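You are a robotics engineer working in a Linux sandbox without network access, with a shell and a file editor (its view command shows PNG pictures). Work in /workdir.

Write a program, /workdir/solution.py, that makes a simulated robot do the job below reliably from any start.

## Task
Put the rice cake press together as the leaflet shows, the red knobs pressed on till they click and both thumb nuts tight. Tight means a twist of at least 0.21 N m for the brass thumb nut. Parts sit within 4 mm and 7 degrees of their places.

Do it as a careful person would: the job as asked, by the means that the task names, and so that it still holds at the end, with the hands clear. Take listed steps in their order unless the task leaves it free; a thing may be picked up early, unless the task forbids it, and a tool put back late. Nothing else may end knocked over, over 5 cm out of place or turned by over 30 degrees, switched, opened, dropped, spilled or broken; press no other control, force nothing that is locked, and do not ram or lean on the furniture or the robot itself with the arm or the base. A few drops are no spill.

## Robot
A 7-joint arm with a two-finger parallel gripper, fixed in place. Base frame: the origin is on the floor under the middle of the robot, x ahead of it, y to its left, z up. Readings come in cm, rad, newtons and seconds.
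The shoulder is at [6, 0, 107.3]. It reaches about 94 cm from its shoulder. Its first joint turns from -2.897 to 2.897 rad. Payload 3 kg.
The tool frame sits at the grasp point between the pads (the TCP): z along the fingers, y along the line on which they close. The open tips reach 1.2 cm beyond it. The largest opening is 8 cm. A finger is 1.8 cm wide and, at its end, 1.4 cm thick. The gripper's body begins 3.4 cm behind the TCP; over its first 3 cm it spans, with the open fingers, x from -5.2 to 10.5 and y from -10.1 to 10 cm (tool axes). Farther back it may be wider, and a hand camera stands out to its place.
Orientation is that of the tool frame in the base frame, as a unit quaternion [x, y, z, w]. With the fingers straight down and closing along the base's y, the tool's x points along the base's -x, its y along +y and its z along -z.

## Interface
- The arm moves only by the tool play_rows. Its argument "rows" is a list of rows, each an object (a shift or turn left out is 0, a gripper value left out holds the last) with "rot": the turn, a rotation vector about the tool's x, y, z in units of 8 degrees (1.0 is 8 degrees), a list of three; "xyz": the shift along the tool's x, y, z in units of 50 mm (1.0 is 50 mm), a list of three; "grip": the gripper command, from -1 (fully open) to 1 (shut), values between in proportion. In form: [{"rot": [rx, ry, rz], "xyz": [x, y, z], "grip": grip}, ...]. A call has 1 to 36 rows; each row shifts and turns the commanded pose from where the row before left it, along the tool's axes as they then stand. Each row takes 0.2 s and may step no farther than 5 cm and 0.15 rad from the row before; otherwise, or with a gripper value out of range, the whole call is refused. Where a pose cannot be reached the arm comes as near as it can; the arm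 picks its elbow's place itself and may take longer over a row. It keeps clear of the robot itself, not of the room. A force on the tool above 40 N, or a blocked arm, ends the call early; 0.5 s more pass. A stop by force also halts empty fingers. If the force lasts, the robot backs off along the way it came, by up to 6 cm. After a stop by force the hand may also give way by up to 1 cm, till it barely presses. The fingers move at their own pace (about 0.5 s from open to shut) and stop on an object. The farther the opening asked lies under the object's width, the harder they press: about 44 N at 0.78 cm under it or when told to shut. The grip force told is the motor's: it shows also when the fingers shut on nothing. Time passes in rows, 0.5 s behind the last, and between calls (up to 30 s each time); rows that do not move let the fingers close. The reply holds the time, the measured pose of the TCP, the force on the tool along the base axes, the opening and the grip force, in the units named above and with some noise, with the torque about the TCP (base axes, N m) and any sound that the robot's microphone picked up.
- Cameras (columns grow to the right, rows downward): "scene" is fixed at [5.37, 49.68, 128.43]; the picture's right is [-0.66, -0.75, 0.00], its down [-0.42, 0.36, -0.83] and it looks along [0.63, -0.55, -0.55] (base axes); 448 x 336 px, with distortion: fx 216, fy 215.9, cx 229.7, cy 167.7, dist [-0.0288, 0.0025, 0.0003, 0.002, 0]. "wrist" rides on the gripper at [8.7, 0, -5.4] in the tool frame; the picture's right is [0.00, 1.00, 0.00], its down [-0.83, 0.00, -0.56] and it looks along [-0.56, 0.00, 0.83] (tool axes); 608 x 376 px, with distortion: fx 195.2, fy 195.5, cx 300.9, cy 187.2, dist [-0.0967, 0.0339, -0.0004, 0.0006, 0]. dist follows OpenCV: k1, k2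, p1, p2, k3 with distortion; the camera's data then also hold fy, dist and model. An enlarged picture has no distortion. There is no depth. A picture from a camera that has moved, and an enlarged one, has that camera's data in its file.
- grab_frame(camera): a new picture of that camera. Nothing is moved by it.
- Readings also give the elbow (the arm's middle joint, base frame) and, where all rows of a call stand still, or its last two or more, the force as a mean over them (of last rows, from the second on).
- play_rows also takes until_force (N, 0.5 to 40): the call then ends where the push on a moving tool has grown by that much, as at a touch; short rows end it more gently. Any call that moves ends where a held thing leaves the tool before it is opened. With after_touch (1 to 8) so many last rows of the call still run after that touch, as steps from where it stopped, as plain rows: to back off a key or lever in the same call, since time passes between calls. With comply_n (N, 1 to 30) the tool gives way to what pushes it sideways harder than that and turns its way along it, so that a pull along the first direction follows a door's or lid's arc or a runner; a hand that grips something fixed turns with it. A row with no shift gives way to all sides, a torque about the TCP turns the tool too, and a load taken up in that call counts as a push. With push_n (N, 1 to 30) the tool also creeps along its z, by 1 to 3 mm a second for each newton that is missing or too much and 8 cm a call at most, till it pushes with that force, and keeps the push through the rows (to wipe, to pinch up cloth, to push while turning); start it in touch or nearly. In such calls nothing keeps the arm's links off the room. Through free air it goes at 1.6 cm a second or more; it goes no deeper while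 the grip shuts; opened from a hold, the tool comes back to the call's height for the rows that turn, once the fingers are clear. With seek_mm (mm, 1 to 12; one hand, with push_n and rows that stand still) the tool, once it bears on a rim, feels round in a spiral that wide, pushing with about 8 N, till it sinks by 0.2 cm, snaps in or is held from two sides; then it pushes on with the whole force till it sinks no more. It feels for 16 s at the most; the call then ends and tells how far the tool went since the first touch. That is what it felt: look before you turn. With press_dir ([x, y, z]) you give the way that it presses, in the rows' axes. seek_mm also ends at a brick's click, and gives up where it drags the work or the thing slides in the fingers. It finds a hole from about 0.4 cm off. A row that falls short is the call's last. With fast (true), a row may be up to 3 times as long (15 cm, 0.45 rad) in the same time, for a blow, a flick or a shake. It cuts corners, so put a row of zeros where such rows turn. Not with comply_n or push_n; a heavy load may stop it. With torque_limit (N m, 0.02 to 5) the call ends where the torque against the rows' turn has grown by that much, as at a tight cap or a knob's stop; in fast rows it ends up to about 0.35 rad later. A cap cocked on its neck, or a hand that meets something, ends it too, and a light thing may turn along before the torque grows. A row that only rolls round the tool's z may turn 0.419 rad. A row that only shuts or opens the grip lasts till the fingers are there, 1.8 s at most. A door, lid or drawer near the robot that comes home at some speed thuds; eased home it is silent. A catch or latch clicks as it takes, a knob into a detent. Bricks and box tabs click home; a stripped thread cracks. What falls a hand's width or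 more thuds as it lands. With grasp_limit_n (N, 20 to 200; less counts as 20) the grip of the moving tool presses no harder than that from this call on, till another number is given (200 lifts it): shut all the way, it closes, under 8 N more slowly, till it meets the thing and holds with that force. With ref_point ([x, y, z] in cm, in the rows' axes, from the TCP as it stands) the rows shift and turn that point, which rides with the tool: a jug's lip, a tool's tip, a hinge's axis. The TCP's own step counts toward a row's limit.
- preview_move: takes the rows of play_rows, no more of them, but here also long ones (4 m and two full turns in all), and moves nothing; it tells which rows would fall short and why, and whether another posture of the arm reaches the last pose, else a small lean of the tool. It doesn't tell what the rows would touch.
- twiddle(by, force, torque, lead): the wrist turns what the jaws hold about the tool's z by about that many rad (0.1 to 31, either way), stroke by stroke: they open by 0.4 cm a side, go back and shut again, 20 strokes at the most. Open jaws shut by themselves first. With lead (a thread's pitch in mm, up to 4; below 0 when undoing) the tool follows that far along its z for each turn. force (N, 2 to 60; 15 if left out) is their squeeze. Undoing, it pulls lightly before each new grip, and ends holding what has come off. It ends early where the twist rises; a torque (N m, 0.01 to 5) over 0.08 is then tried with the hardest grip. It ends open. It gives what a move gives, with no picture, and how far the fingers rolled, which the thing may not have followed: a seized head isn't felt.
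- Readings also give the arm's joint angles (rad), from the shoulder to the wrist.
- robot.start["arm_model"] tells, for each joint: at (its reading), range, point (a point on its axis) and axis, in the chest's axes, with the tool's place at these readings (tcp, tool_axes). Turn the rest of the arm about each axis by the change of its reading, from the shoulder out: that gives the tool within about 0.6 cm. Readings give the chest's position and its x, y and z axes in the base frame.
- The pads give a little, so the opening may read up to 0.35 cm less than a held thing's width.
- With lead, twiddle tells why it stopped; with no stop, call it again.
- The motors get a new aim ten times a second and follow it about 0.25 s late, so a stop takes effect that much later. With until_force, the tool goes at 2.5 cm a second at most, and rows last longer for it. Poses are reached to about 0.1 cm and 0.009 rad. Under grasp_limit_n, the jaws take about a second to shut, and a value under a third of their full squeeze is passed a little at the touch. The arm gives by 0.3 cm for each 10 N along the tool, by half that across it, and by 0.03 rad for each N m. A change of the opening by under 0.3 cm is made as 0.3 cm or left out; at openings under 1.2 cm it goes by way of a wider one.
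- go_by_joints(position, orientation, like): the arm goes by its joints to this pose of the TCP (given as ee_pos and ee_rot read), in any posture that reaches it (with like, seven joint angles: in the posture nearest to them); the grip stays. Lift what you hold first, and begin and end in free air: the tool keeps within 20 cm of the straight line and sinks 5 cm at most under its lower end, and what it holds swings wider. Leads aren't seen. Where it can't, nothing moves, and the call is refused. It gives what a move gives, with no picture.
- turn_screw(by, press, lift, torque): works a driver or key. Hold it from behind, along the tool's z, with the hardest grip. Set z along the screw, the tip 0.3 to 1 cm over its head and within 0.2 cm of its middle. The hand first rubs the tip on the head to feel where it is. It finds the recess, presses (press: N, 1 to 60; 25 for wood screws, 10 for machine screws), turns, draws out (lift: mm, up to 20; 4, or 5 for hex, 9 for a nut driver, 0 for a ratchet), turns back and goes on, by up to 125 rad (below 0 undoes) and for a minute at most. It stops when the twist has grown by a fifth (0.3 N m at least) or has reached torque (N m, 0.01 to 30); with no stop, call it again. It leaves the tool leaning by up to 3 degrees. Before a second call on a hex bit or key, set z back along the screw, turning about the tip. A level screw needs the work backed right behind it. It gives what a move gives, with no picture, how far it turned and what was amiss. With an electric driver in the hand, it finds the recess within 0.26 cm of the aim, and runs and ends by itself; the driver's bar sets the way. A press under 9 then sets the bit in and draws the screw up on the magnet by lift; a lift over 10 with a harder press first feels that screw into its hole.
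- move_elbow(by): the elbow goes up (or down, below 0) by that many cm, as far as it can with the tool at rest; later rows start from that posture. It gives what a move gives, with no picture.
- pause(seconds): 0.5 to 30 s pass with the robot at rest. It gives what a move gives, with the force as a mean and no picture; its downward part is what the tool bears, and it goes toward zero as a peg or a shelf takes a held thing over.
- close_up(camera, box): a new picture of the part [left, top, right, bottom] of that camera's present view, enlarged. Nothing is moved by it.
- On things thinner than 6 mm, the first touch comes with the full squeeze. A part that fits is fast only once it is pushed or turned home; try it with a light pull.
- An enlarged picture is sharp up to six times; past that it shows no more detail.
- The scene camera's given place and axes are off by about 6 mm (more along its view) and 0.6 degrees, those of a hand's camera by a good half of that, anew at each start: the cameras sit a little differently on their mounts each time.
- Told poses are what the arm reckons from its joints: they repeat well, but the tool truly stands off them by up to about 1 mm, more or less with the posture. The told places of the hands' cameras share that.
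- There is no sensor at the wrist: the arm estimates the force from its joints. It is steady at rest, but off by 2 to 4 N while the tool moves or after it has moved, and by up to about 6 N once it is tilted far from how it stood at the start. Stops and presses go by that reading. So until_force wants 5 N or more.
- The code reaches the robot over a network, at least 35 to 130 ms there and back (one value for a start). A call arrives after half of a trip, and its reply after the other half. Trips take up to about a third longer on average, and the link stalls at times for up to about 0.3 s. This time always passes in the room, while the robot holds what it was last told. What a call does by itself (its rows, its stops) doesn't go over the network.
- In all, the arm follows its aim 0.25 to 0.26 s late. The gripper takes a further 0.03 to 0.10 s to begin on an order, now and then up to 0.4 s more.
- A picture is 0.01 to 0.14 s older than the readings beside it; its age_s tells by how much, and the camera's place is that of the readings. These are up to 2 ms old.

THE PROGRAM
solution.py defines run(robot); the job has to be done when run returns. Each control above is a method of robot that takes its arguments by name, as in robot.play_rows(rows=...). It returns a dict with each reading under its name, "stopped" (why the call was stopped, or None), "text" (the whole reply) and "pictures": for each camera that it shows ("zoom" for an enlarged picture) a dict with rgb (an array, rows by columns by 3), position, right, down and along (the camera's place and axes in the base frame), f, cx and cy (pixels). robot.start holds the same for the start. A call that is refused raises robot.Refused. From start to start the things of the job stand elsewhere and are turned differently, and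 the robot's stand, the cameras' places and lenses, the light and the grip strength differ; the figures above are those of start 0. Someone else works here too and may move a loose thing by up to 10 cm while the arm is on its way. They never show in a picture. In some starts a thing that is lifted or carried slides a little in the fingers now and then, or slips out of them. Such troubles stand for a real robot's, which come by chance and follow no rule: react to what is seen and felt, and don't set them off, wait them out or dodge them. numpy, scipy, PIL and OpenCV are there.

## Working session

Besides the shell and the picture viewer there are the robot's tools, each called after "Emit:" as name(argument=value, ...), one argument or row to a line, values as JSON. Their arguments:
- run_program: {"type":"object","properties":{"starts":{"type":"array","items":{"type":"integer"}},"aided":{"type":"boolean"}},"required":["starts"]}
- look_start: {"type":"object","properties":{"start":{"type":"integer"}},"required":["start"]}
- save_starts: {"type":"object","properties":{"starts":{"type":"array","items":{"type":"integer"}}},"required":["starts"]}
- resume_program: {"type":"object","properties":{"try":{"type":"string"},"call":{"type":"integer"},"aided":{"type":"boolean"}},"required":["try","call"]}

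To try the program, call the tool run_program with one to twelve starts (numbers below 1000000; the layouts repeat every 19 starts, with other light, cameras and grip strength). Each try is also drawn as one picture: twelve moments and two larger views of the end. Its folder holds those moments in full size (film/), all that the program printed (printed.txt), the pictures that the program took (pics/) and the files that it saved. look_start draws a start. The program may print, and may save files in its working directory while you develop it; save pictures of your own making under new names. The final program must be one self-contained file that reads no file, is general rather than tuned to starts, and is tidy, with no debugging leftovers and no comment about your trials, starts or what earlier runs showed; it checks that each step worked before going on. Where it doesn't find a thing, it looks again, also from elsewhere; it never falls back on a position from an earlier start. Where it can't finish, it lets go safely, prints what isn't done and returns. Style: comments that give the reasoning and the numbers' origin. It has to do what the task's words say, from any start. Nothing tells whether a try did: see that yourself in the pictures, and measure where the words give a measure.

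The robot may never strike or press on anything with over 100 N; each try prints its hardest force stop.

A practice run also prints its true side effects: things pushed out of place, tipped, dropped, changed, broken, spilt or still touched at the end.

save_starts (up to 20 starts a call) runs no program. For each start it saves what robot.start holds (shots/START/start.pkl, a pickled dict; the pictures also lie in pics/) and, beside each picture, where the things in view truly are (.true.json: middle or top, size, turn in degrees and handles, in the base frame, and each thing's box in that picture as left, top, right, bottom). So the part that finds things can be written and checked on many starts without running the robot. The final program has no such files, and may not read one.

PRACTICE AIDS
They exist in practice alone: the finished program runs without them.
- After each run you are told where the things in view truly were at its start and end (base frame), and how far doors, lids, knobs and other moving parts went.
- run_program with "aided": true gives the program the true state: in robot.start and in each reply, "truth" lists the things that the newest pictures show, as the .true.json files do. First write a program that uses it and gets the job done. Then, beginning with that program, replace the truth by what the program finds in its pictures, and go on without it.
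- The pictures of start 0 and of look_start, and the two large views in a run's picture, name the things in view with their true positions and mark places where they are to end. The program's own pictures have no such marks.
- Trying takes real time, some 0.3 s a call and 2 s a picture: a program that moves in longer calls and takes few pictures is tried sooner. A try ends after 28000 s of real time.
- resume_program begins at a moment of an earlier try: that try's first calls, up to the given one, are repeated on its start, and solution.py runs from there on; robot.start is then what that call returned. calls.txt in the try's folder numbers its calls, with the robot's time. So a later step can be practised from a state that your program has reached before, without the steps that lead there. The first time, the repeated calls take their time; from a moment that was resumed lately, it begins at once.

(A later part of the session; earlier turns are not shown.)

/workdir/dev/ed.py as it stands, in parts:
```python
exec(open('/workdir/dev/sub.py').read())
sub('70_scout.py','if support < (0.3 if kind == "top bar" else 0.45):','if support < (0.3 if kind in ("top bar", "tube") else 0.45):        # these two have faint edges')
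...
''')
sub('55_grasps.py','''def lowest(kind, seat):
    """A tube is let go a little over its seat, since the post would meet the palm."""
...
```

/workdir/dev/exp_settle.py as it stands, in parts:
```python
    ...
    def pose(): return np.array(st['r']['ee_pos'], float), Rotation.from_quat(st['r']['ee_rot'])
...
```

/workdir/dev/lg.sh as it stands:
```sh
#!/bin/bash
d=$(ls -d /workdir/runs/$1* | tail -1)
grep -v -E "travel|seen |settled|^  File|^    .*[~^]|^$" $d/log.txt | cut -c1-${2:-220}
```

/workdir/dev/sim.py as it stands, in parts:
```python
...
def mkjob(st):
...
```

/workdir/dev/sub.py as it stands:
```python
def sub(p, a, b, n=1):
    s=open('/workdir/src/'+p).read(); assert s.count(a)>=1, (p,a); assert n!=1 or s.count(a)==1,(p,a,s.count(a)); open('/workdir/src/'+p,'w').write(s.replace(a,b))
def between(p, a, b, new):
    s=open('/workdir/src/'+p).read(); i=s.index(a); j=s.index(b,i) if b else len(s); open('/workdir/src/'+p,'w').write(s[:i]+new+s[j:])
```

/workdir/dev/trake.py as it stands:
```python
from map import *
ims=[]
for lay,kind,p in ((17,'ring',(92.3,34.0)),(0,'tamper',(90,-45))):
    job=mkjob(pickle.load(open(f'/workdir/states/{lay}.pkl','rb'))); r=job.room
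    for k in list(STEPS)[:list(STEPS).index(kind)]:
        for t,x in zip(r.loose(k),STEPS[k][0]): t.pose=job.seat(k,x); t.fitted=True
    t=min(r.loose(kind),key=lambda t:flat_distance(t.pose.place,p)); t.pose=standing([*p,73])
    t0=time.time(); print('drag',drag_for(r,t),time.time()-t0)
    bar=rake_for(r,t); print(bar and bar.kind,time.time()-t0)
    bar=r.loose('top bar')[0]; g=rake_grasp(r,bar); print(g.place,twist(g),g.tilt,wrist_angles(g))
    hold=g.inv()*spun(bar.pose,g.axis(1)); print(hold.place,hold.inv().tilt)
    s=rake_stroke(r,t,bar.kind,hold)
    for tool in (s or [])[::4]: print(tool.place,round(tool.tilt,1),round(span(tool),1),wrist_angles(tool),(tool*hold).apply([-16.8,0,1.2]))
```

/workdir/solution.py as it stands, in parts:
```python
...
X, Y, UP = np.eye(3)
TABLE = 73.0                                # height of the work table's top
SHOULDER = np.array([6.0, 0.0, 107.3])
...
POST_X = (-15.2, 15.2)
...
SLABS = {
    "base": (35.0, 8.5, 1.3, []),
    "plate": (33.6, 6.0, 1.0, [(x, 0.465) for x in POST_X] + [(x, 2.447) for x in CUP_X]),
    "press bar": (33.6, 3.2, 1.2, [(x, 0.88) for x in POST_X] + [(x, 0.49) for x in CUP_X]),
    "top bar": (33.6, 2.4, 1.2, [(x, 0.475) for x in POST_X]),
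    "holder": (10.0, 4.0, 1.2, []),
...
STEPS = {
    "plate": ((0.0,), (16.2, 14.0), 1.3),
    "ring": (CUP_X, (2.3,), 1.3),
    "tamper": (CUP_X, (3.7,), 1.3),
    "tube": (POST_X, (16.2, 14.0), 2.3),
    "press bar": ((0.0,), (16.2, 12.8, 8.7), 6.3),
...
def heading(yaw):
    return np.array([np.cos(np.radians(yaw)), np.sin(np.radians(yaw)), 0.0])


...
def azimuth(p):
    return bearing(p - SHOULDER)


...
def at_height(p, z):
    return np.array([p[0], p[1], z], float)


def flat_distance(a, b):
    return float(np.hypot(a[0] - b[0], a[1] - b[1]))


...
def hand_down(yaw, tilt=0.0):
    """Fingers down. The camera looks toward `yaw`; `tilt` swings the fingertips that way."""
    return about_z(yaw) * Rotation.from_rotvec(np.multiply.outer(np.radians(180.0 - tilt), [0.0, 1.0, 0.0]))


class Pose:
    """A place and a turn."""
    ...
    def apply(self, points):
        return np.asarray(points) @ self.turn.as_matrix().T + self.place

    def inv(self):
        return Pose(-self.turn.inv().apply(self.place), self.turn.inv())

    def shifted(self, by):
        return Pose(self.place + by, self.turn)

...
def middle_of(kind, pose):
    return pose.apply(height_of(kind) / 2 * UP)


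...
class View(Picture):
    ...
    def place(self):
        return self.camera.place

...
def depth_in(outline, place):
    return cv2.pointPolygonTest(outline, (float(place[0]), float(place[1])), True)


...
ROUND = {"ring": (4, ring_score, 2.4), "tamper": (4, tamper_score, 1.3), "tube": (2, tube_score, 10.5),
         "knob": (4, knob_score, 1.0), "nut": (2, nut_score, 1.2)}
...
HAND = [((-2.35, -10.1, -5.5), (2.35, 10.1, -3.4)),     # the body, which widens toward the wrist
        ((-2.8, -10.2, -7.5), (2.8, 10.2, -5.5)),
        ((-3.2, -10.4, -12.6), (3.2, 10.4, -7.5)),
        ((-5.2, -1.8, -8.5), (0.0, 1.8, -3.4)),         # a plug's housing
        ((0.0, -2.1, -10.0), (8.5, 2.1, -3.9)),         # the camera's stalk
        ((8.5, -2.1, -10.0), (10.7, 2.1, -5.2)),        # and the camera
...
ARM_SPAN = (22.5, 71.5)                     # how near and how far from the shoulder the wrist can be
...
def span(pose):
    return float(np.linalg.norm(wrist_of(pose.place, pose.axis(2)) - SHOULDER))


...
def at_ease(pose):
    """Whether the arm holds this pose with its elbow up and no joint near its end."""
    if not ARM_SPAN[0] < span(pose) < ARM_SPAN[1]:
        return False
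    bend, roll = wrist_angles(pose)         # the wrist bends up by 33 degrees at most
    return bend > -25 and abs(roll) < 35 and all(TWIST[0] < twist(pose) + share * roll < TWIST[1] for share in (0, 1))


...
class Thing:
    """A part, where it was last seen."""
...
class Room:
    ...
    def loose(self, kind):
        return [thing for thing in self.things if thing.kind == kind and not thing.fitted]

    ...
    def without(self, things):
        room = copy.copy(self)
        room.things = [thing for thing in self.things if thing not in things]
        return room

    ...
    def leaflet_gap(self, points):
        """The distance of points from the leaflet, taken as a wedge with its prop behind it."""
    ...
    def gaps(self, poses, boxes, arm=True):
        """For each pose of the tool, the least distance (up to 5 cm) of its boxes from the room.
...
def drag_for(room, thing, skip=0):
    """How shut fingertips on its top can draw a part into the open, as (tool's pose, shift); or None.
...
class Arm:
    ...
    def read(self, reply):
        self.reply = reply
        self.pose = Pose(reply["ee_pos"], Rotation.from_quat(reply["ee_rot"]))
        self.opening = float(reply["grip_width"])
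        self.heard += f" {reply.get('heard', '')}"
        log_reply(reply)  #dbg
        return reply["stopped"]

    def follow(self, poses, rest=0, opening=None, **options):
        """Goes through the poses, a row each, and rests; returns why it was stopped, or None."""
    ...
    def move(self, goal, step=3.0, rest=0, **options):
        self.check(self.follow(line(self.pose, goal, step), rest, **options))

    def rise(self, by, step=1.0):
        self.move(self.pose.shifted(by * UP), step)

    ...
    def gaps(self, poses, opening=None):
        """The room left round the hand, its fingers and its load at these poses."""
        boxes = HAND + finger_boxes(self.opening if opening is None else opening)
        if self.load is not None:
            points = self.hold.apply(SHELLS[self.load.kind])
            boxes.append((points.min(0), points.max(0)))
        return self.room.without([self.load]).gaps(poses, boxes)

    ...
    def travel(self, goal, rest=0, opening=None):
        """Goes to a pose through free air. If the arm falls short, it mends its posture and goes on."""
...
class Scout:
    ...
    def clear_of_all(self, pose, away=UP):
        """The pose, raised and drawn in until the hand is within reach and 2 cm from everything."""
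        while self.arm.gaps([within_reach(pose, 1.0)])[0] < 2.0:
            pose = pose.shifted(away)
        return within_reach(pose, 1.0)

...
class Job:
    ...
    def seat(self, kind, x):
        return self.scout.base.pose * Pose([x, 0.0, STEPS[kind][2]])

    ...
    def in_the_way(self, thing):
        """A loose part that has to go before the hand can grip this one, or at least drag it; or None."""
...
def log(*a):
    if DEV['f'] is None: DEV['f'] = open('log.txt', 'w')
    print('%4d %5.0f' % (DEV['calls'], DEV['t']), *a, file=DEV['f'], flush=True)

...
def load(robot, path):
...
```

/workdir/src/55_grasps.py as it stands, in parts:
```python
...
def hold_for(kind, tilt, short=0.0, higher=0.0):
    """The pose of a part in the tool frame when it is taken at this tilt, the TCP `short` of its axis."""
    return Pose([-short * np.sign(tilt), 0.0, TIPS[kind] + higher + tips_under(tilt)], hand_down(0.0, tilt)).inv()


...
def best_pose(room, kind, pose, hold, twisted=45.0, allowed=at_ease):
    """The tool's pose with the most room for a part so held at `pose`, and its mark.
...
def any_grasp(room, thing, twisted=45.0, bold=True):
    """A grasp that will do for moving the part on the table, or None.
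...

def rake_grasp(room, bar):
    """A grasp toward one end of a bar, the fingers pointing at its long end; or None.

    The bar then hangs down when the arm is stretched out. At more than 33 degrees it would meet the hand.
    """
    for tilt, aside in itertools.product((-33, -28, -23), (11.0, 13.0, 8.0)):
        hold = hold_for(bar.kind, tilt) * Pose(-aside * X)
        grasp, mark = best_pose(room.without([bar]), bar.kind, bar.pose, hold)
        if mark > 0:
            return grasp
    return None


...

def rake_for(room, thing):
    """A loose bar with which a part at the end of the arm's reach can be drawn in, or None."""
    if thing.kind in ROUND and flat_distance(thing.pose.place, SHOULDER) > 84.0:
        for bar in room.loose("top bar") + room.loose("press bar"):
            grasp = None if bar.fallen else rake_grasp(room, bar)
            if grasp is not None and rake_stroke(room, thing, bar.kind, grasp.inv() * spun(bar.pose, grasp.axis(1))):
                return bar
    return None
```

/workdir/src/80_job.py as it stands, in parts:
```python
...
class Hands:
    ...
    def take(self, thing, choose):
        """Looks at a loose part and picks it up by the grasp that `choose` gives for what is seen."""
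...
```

View /workdir/runs/074_start74/film.png

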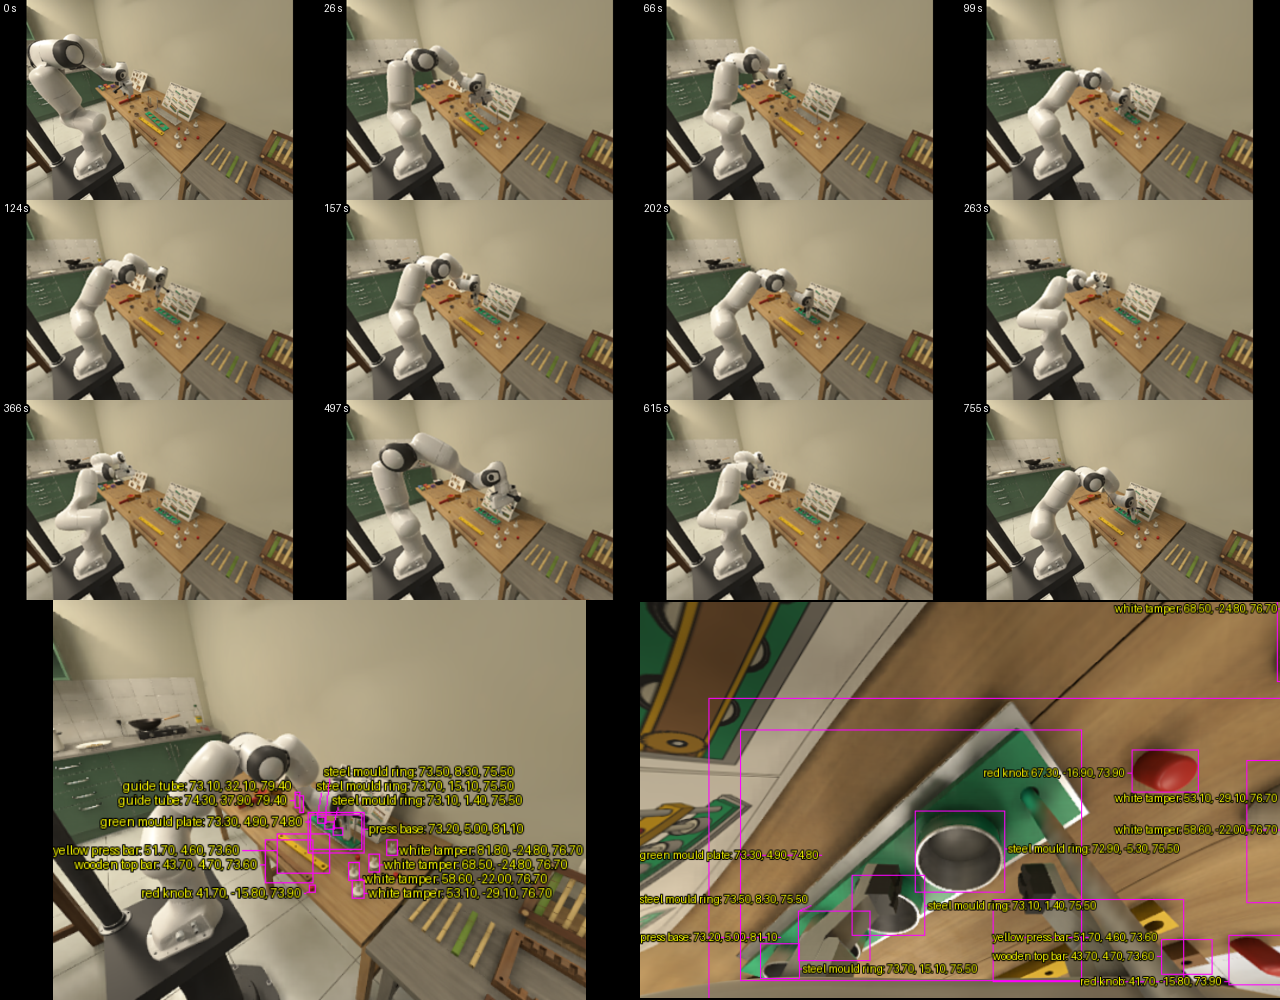

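Emit:
resume_program(
  try="070_start76",
  call=462,
)

```text
start 76: the program ran to its end; ended at 1152 s after 87 calls; force stops 0; side effects: none; picture: runs/075_start76/film.png
truly, at the start (base frame, cm): press base middle [74.3, -4.4, 81.1], turned -88.0 degrees; green mould plate middle [63.3, -2.3, 73.5], turned 90.0 degrees; yellow press bar middle [55.6, -3.2, 73.6], turned -87.0 degrees; wooden top bar middle [49.5, -6.3, 73.6], turned -93.0 degrees; steel mould ring middle [59.6, 19.5, 74.2], turned 40.0 degrees; white tamper middle [61.1, -39.2, 76.7], turned -6.0 degrees; steel mould ring middle [63.3, 28.6, 74.2], turned -111.0 degrees; white tamper middle [71.8, -28.2, 76.7], turned 154.0 degrees; steel mould ring middle [91.1, 22.9, 74.2], turned -116.0 degrees; white tamper middle [84.1, -45.0, 76.7], turned 47.0 degrees; steel mould ring middle [74.4, 40.1, 74.2], turned -28.0 degrees; white tamper middle [54.1, -35.7, 76.7], turned 32.0 degrees; guide tube middle [78.9, 28.2, 79.4], turned -93.0 degrees; guide tube middle [78.6, 22.2, 79.4], turned -93.0 degrees; red knob middle [83.9, -29.5, 73.9], turned -8.0 degrees; red knob middle [61.4, -22.4, 73.9], turned -23.0 degrees
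truly, at the end (base frame, cm): press base middle [74.3, -4.4, 81.1], turned -88.0 degrees; green mould plate middle [74.3, -4.4, 74.8], turned 92.0 degrees; yellow press bar middle [55.6, -3.2, 73.6], turned -87.0 degrees; wooden top bar middle [49.3, -6.3, 73.6], turned -94.0 degrees; steel mould ring middle [74.1, 5.8, 75.5], turned 137.0 degrees; white tamper middle [74.3, -0.9, 78.0], turned 27.0 degrees; steel mould ring middle [74.3, -1.0, 75.5], turned -91.0 degrees; white tamper middle [74.4, -7.8, 78.0], turned 175.0 degrees; steel mould ring middle [74.6, -14.6, 75.5], turned -6.0 degrees; white tamper middle [74.6, -14.5, 78.0], turned -13.0 degrees; steel mould ring middle [74.4, -7.8, 75.5], turned -58.0 degrees; white tamper middle [74.1, 5.8, 78.0], turned 59.0 degrees; guide tube middle [78.9, 28.2, 79.4], turned -93.0 degrees; guide tube middle [67.9, 36.9, 78.2], turned -82.0 degrees; red knob middle [83.9, -29.5, 73.9], turned -8.0 degrees; red knob middle [61.4, -22.4, 73.9], turned -23.0 degrees
```

```bash
cd /workdir; dev/lg.sh 075_start76 200 | grep -vE "slab|suspects"; grep -n "def rake" -A32 src/80_job.py | head -50
```

```text
 296   960 inspect tamper [ 90.2 -44.9  76.7] 0.0 -> [ 90.02 -44.88  76.8 ] lean 0 0.89
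 304   987 inspect tube [67.6 36.9 78.2] 0.0 -> [67.89 36.89 78.11] lean 0 0.8
 312  1008 inspect tube [78.8 28.2 79.4] 0.0 -> [78.86 28.22 79.32] lean 0 0.69
 312  1008 ===== tamper3
 312  1008 CLEAR tamper [ 90.02 -44.88  73.  ]
 314  1029 located top bar [49.44 -6.32 73.  ] -93.43 0.82
 314  1029 grasp top bar -69 -33 45.3
 314  1029 UNWIND [ 0.98  0.46 -1.11  2.06  0.4   1.27 -0.3 ]
 316  1034 UNWOUND [-0.11 -0.18  0.05  2.14  0.01  1.18 -0.01] [ 55.95  -2.72 112.03] -0.06900523961016347
 318  1039 last look [ 0.    0.04 -0.11] 0.94
 318  1039 far hole top bar 0.24 1.0
 321  1044 gripped top bar 2.34 31.3
 322  1044 hold top bar [-0.    0.01 -0.14] -0.2 0.94 2.34 
 323  1046 RAKE tamper [ 90.02 -44.88  76.7 ] (39, array([ 87.63, -43.61, 102.24]), 70, 60)
 325  1058 rake over [ 87.69 -43.54 104.53] 70 [-0.47  1.13 -0.    0.91  0.13 -0.11 -0.12]
 326  1061    ! stopped in row 16: the force on the tool changed by as much as was ask [87.65, -43.56, 102.08] [-0.3, -0.4, 1.3] 2.34 {}
 326  1061 rake down 0.74 [-0.3, -0.4, 1.3]
 330  1073 raked [ 76.36 -37.65 103.26] 60 [-0.53  0.62  0.07  1.76  0.12 -0.29 -0.14]
 343  1106 inspect tamper [ 75.5 -37.1  76.7] 0.0 -> [ 75.98 -37.49  76.74] lean 0 0.89
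 345  1119 located tamper [ 76.02 -37.47  73.  ] 0.0 0.94
 345  1119 grasp tamper 136 -15 67.9
 347  1122 last look [0.02 0.05 0.  ] 0.9
 351  1129 gripped tamper 1.69 31.2
 352  1129 hold tamper [0.   0.01 0.08] 0.0 0.79 1.69 
 355  1138 measured ring [ 74.61 -14.47  74.3 ] [-0.11  0.1 ] 0.8 from [-0.1 -0.1 16. ]
 355  1138 aim tamper 56 -15
 356  1138 hold tamper [ 0.    0.01 -0.  ] 0.0 0.82 1.69 
 358  1140 hold tamper [-0.   -0.    0.01] 0.0 0.78 1.69 
 362  1147 home tamper 0.0 0.04 [-0.6, -0.1, -0.1]
 364  1149 after tamper [0.   0.03 0.1 ] 0.86 0.0
 365  1152 ===== tube0
 365  1152 real 343 cpu 70
199:    def rake(self, thing, bar):
200-        """Draws in a part that is beyond the fingers with the end of a bar, and puts the bar back."""
201-        arm, before = self.arm, middle_of(thing.kind, thing.pose)
202-        self.take(bar, lambda: rake_grasp(self.room, bar))
203-        back, stroke = arm.pose, rake_stroke(self.room, thing, bar.kind, arm.hold)
204-        log("RAKE", thing.kind, before, stroke and (len(stroke), stroke[0].place, round(stroke[0].tilt), round(stroke[-1].tilt)))  #dbg
205-        if stroke:
206-            # The wrist cannot lean sideways while it is stretched out, so the hand first turns upright.
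207-            out = heading(azimuth(before))
208-            upright = Pose(at_height(SHOULDER + 65.0 * out, stroke[0].place[2]), hand_down(bearing(out)))
209-            arm.travel(self.scout.clear_of_all(upright))
210-            arm.travel(stroke[0].shifted(2.5 * UP), rest=2)
211-            log("rake over", arm.pose.place, round(arm.pose.tilt), np.array(arm.reply["joint angles"]))  #dbg
212-            # The bar may have slid in the fingers, so its end feels for the table.
213-            left = arm.lower(stroke[0].place[2] - 0.9, 0.2, 6.0)
214-            log("rake down", round(left, 2), arm.reply["force"])  #dbg
215-            arm.rise(0.4, 0.2)
216-            if left < 1.6:
217-                arm.follow([tool.shifted((left - 0.5) * UP) for tool in stroke], rest=1, until_force=10.0)
218-                arm.move(arm.pose.shifted(1.0 * out), 0.5)
219-                log("raked", arm.pose.place, round(arm.pose.tilt), np.array(arm.reply["joint angles"]))  #dbg
220-                thing.pose = thing.pose.shifted((3.0 - len(stroke) / 2) * out)
221-            arm.travel(self.scout.clear_of_all(upright))
222-        arm.travel(back.shifted(2.0 * UP), rest=2)
223-        arm.lower(back.place[2] - 1.6)
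224-        self.let_go()
225-        arm.rise(2.0, 0.6)
226-        if not self.scout.inspect(thing):
227-            raise Trouble(f"the {thing.kind} is not where it should have been drawn")
228-
229-    def topple(self, thing, tool, shift):
230-        """Tips over a bar that stands on its edge, with shut fingertips against its upper rim."""
231-        arm = self.arm
```

```bash
cd /workdir; cat > /tmp/ed3.py <<'E'
exec(open('/workdir/dev/sub.py').read())
sub('80_job.py','thing.pose = thing.pose.shifted((3.0 - len(stroke) / 2) * out)','thing.pose = thing.pose.shifted(min(4.0 - flat_distance(*ends), 0.0) * out)')
sub('80_job.py','''            if left < 1.6:
''','''            if left < 1.6:
                ends = [(tool * arm.hold).apply(-POST_X[1] * X) for tool in (stroke[0], stroke[-1])]
''')
between('80_job.py','            # The bar may have slid in the fingers, so its end feels','            arm.travel(self.scout.clear_of_all(upright))\n        arm.travel(back','''            # The bar may have slid in the fingers, so its end feels for the table.
            lower = stroke[0].place[2] - 0.9
            off = arm.lower(lower, 0.2, 6.0) - 0.5
            log("rake down", round(off, 2), arm.reply["force"])  #dbg
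            arm.rise(0.4, 0.2)
            if off < 1.1:                   # or else it has come down on the part
                arm.follow([tool.shifted(off * UP) for tool in stroke], rest=1, until_force=10.0)
                arm.move(arm.pose.shifted(1.0 * out), 0.5)
                log("raked", arm.pose.place, round(arm.pose.tilt), np.array(arm.reply["joint angles"]))  #dbg
                thing.pose = thing.pose.shifted((RAKE_LEAD + 1.0 - RAKE_STEP * len(stroke)) * out)
''')
sub('80_job.py','''            lower = stroke[0].place[2] - 0.9
            off = arm.lower(lower, 0.2, 6.0) - 0.5
''','''            off = arm.lower(stroke[0].place[2] - 0.9, 0.2, 6.0) - 0.5
''')
sub('80_job.py','''        arm, before = self.arm, middle_of(thing.kind, thing.pose)
        self.take(bar,''','''        arm, out = self.arm, heading(azimuth(middle_of(thing.kind, thing.pose)))
        self.take(bar,''')
sub('80_job.py','''            out = heading(azimuth(before))
''','')
sub('80_job.py','log("RAKE", thing.kind, before,','log("RAKE", thing.kind, thing.pose.place,')
between('55_grasps.py','def rake_grasp(room, bar):','def rake_for(room, thing):','''# A bar that is used as a rake may pivot by 3 degrees between the pads, which is 1.5 cm at its end. So its
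# stroke begins this far behind the part, and goes in such steps:
RAKE_LEAD, RAKE_STEP = 2.5, 0.5


def rake_grasp(room, bar):
    """A grasp toward one end of a bar, the fingers pointing at its long end; or None.

    The bar then hangs down when the arm is stretched out. At more than 33 degrees it would meet the hand.
    """
    for tilt, aside in itertools.product((-33, -28, -23), (11.0, 13.0, 8.0)):
        hold = hold_for(bar.kind, tilt) * Pose(-aside * X)
        grasp, mark = best_pose(room.without([bar]), bar.kind, bar.pose, hold)
        if mark > 0:
            return grasp
    return None


def rake_stroke(room, thing, kind, hold):
    """The tool's poses with which the end of a bar so held draws a part straight toward the robot; or None."""
    length, width, thickness, _ = SLABS[kind]
    room, points, middle = room.without([thing]), thing.points(), middle_of(thing.kind, thing.pose)
    out, others = heading(azimuth(middle)), cKDTree(room.points()[:, :2])
    behind = at_height(middle + (((points - middle) @ out).max() + RAKE_LEAD) * out, TABLE + 0.3)
    end = hold.apply([-length / 2, 0.0, thickness])
    hanging = [((-length / 2, -width / 2, 0.0), (0.0, width / 2, thickness))]
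    # The bar hangs as steeply as the reach allows; at a slant of over 25 degrees it would tip a tamper.
    turns = [hand_down(azimuth(middle), 90.0 + slant + hold.inv().tilt) for slant in np.arange(3.0, 25.0, 0.5)]
    stroke, ends = [], []
    for far in np.arange(0.0, flat_distance(middle, SHOULDER) - 76.0, RAKE_STEP):
        tools = (Pose(behind - far * out - turn.apply(end), turn) for turn in turns)
        tool = next((tool for tool in tools if span(tool) < ARM_SPAN[1] - 1.0 and at_ease(tool)), None)
        if tool is None or min(room.gaps([tool], HAND)[0], room.gaps([tool * hold], hanging, arm=False)[0]) < 1.0:
            break
        drawn = Thing(thing.kind, thing.pose.shifted((RAKE_LEAD - far) * out))
        if far > RAKE_LEAD + 0.5 and min(others.query(drawn.points()[:, :2])[0].min(),
                                         room.leaflet_gap(drawn.points()).min()) < 1.0:
            break
        stroke.append(tool)
        if far > RAKE_LEAD + 2.5:
            ends.append((drawn, list(stroke)))
    # It ends where the part can be gripped, or else as near the robot as may be.
    good = (stroke for drawn, stroke in ends[::-4] if any_grasp(room, drawn) is not None)
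    return next(good, stroke) if ends else None


''')
E
python3 /tmp/ed3.py; grep -n "def rake" -A30 src/80_job.py | head -34; (cd dev; python3 trake.py | cut -c1-120 | awk 'NR<7||NR>13'); python3 dev/build.py final; python3 dev/lint.py solution.py; awk 'length>120' solution.py; wc solution.py
```

```text
199:    def rake(self, thing, bar):
200-        """Draws in a part that is beyond the fingers with the end of a bar, and puts the bar back."""
201-        arm, out = self.arm, heading(azimuth(middle_of(thing.kind, thing.pose)))
202-        self.take(bar, lambda: rake_grasp(self.room, bar))
203-        back, stroke = arm.pose, rake_stroke(self.room, thing, bar.kind, arm.hold)
204-        log("RAKE", thing.kind, thing.pose.place, stroke and (len(stroke), stroke[0].place, round(stroke[0].tilt), round(stroke[-1].tilt)))  #dbg
205-        if stroke:
206-            # The wrist cannot lean sideways while it is stretched out, so the hand first turns upright.
207-            upright = Pose(at_height(SHOULDER + 65.0 * out, stroke[0].place[2]), hand_down(bearing(out)))
208-            arm.travel(self.scout.clear_of_all(upright))
209-            arm.travel(stroke[0].shifted(2.5 * UP), rest=2)
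210-            log("rake over", arm.pose.place, round(arm.pose.tilt), np.array(arm.reply["joint angles"]))  #dbg
211-            # The bar may have slid in the fingers, so its end feels for the table.
212-            off = arm.lower(stroke[0].place[2] - 0.9, 0.2, 6.0) - 0.5
213-            log("rake down", round(off, 2), arm.reply["force"])  #dbg
214-            arm.rise(0.4, 0.2)
215-            if off < 1.1:                   # or else it has come down on the part
216-                arm.follow([tool.shifted(off * UP) for tool in stroke], rest=1, until_force=10.0)
217-                arm.move(arm.pose.shifted(1.0 * out), 0.5)
218-                log("raked", arm.pose.place, round(arm.pose.tilt), np.array(arm.reply["joint angles"]))  #dbg
219-                thing.pose = thing.pose.shifted((RAKE_LEAD + 1.0 - RAKE_STEP * len(stroke)) * out)
220-            arm.travel(self.scout.clear_of_all(upright))
221-        arm.travel(back.shifted(2.0 * UP), rest=2)
222-        arm.lower(back.place[2] - 1.6)
223-        self.let_go()
224-        arm.rise(2.0, 0.6)
225-        if not self.scout.inspect(thing):
226-            raise Trouble(f"the {thing.kind} is not where it should have been drawn")
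227-
228-    def topple(self, thing, tool, shift):
229-        """Tips over a bar that stands on its edge, with shut fingertips against its upper rim."""
drag None 0.05865311622619629
top bar 0.33415865898132324
[43.855 17.611 74.747] 65.53607068192986 -33.00000000000001 [ 30.641 -33.984]
[9.951 0.    8.545] -33.0
[ 92.242  33.977 102.692] 65.5 70.3 [-2.068  0.   ] [96.843 35.79  73.3  ]
[ 92.3    34.    102.965] 61.5 70.4 [3.693 0.   ] [94.982 35.057 73.3  ]
drag None 0.05904507637023926
top bar 0.19757843017578125
[ 48.63  -19.226  74.747] -69.08004512432973 -33.0 [32.136 34.633]
[ 9.951 -0.     8.545] -33.0
[ 87.67  -43.752 102.213] 70.0 70.5 [-7.891  0.   ] [ 94.048 -47.169  73.3  ]
[ 87.7   -43.768 102.648] 66.0 70.3 [-2.759  0.   ] [ 92.285 -46.224  73.3  ]
[ 87.753 -43.796 102.939] 62.0 70.4 [2.937 0.   ] [ 90.522 -45.28   73.3  ]
[ 86.903 -43.341 103.031] 60.0 69.5 [2.871 0.   ] [ 88.759 -44.335  73.3  ]
[ 85.14  -42.397 103.031] 60.0 67.5 [-1.861  0.   ] [ 86.996 -43.391  73.3  ]
[ 83.378 -41.452 103.031] 60.0 65.5 [-5.63  0.  ] [ 85.233 -42.446  73.3  ]
[ 81.615 -40.508 103.031] 60.0 63.5 [-8.862  0.   ] [ 83.47  -41.502  73.3  ]
[ 79.852 -39.563 103.031] 60.0 61.5 [-11.738   0.   ] [ 81.708 -40.558  73.3  ]
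[ 78.089 -38.619 103.031] 60.0 59.5 [-14.355   0.   ] [ 79.945 -39.613  73.3  ]
[ 76.326 -37.674 103.031] 60.0 57.5 [-16.771   0.   ] [ 78.182 -38.669  73.3  ]
once: ['__mul__']
attr never read: set()
  2661  17317 137459 solution.py
```

```bash
cd /workdir; cp solution.py final_v13.py; rm -rf src_bak13; cp -r src src_bak13; cat > dev/trake2.py <<'E'
from sim import *
rng=np.random.default_rng(1)
for lay in range(19):
    st=pickle.load(open(f'/workdir/states/{lay}.pkl','rb'))
    n=len(mkjob(st).room.things)
    for i in range(n):
        t=mkjob(st).room.things[i]
        if t.kind not in ROUND or flat_distance(t.pose.place,SHOULDER)<80: continue
        for rep in range(3):
            job=mkjob(st); r=job.room; t=r.things[i]; kind=t.kind
            for k in list(STEPS)[:list(STEPS).index(kind)]:
                for o,x in zip(r.loose(k),STEPS[k][0]): o.pose=job.seat(k,x); o.fitted=True
            for _ in range(100):
                p=t.pose.shifted(rng.uniform(5,10)*heading(rng.uniform(0,360))); pts=Thing(kind,p).points()
                if flat_distance(p.place,SHOULDER)>87 and depth_in(r.table,p.place)>4 and r.leaflet_gap(pts).min()>1 and cKDTree(r.without([t]).points()[:,:2]).query(pts[:,:2])[0].min()>1: break
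            else: continue
            t.pose=p
            way='grasp' if any_grasp(r,t) else 'way' if job.in_the_way(t) else 'drag' if drag_for(r,t) else 'rake' if rake_for(r,t) else 'NONE'
            bar=r.loose('top bar')
            print(lay,kind,p.place[:2].round(1),round(flat_distance(p.place,SHOULDER),1),way,'leaf',r.leaflet[0].inv().apply(p.place)[:2].round(1),'bar',bool(bar) and rake_grasp(r,bar[0]) is not None,flush=True)
E
cd dev; nohup nice -n 19 python3 trake2.py > /tmp/trake2.txt 2>&1 &
```

```text
(no output)
```

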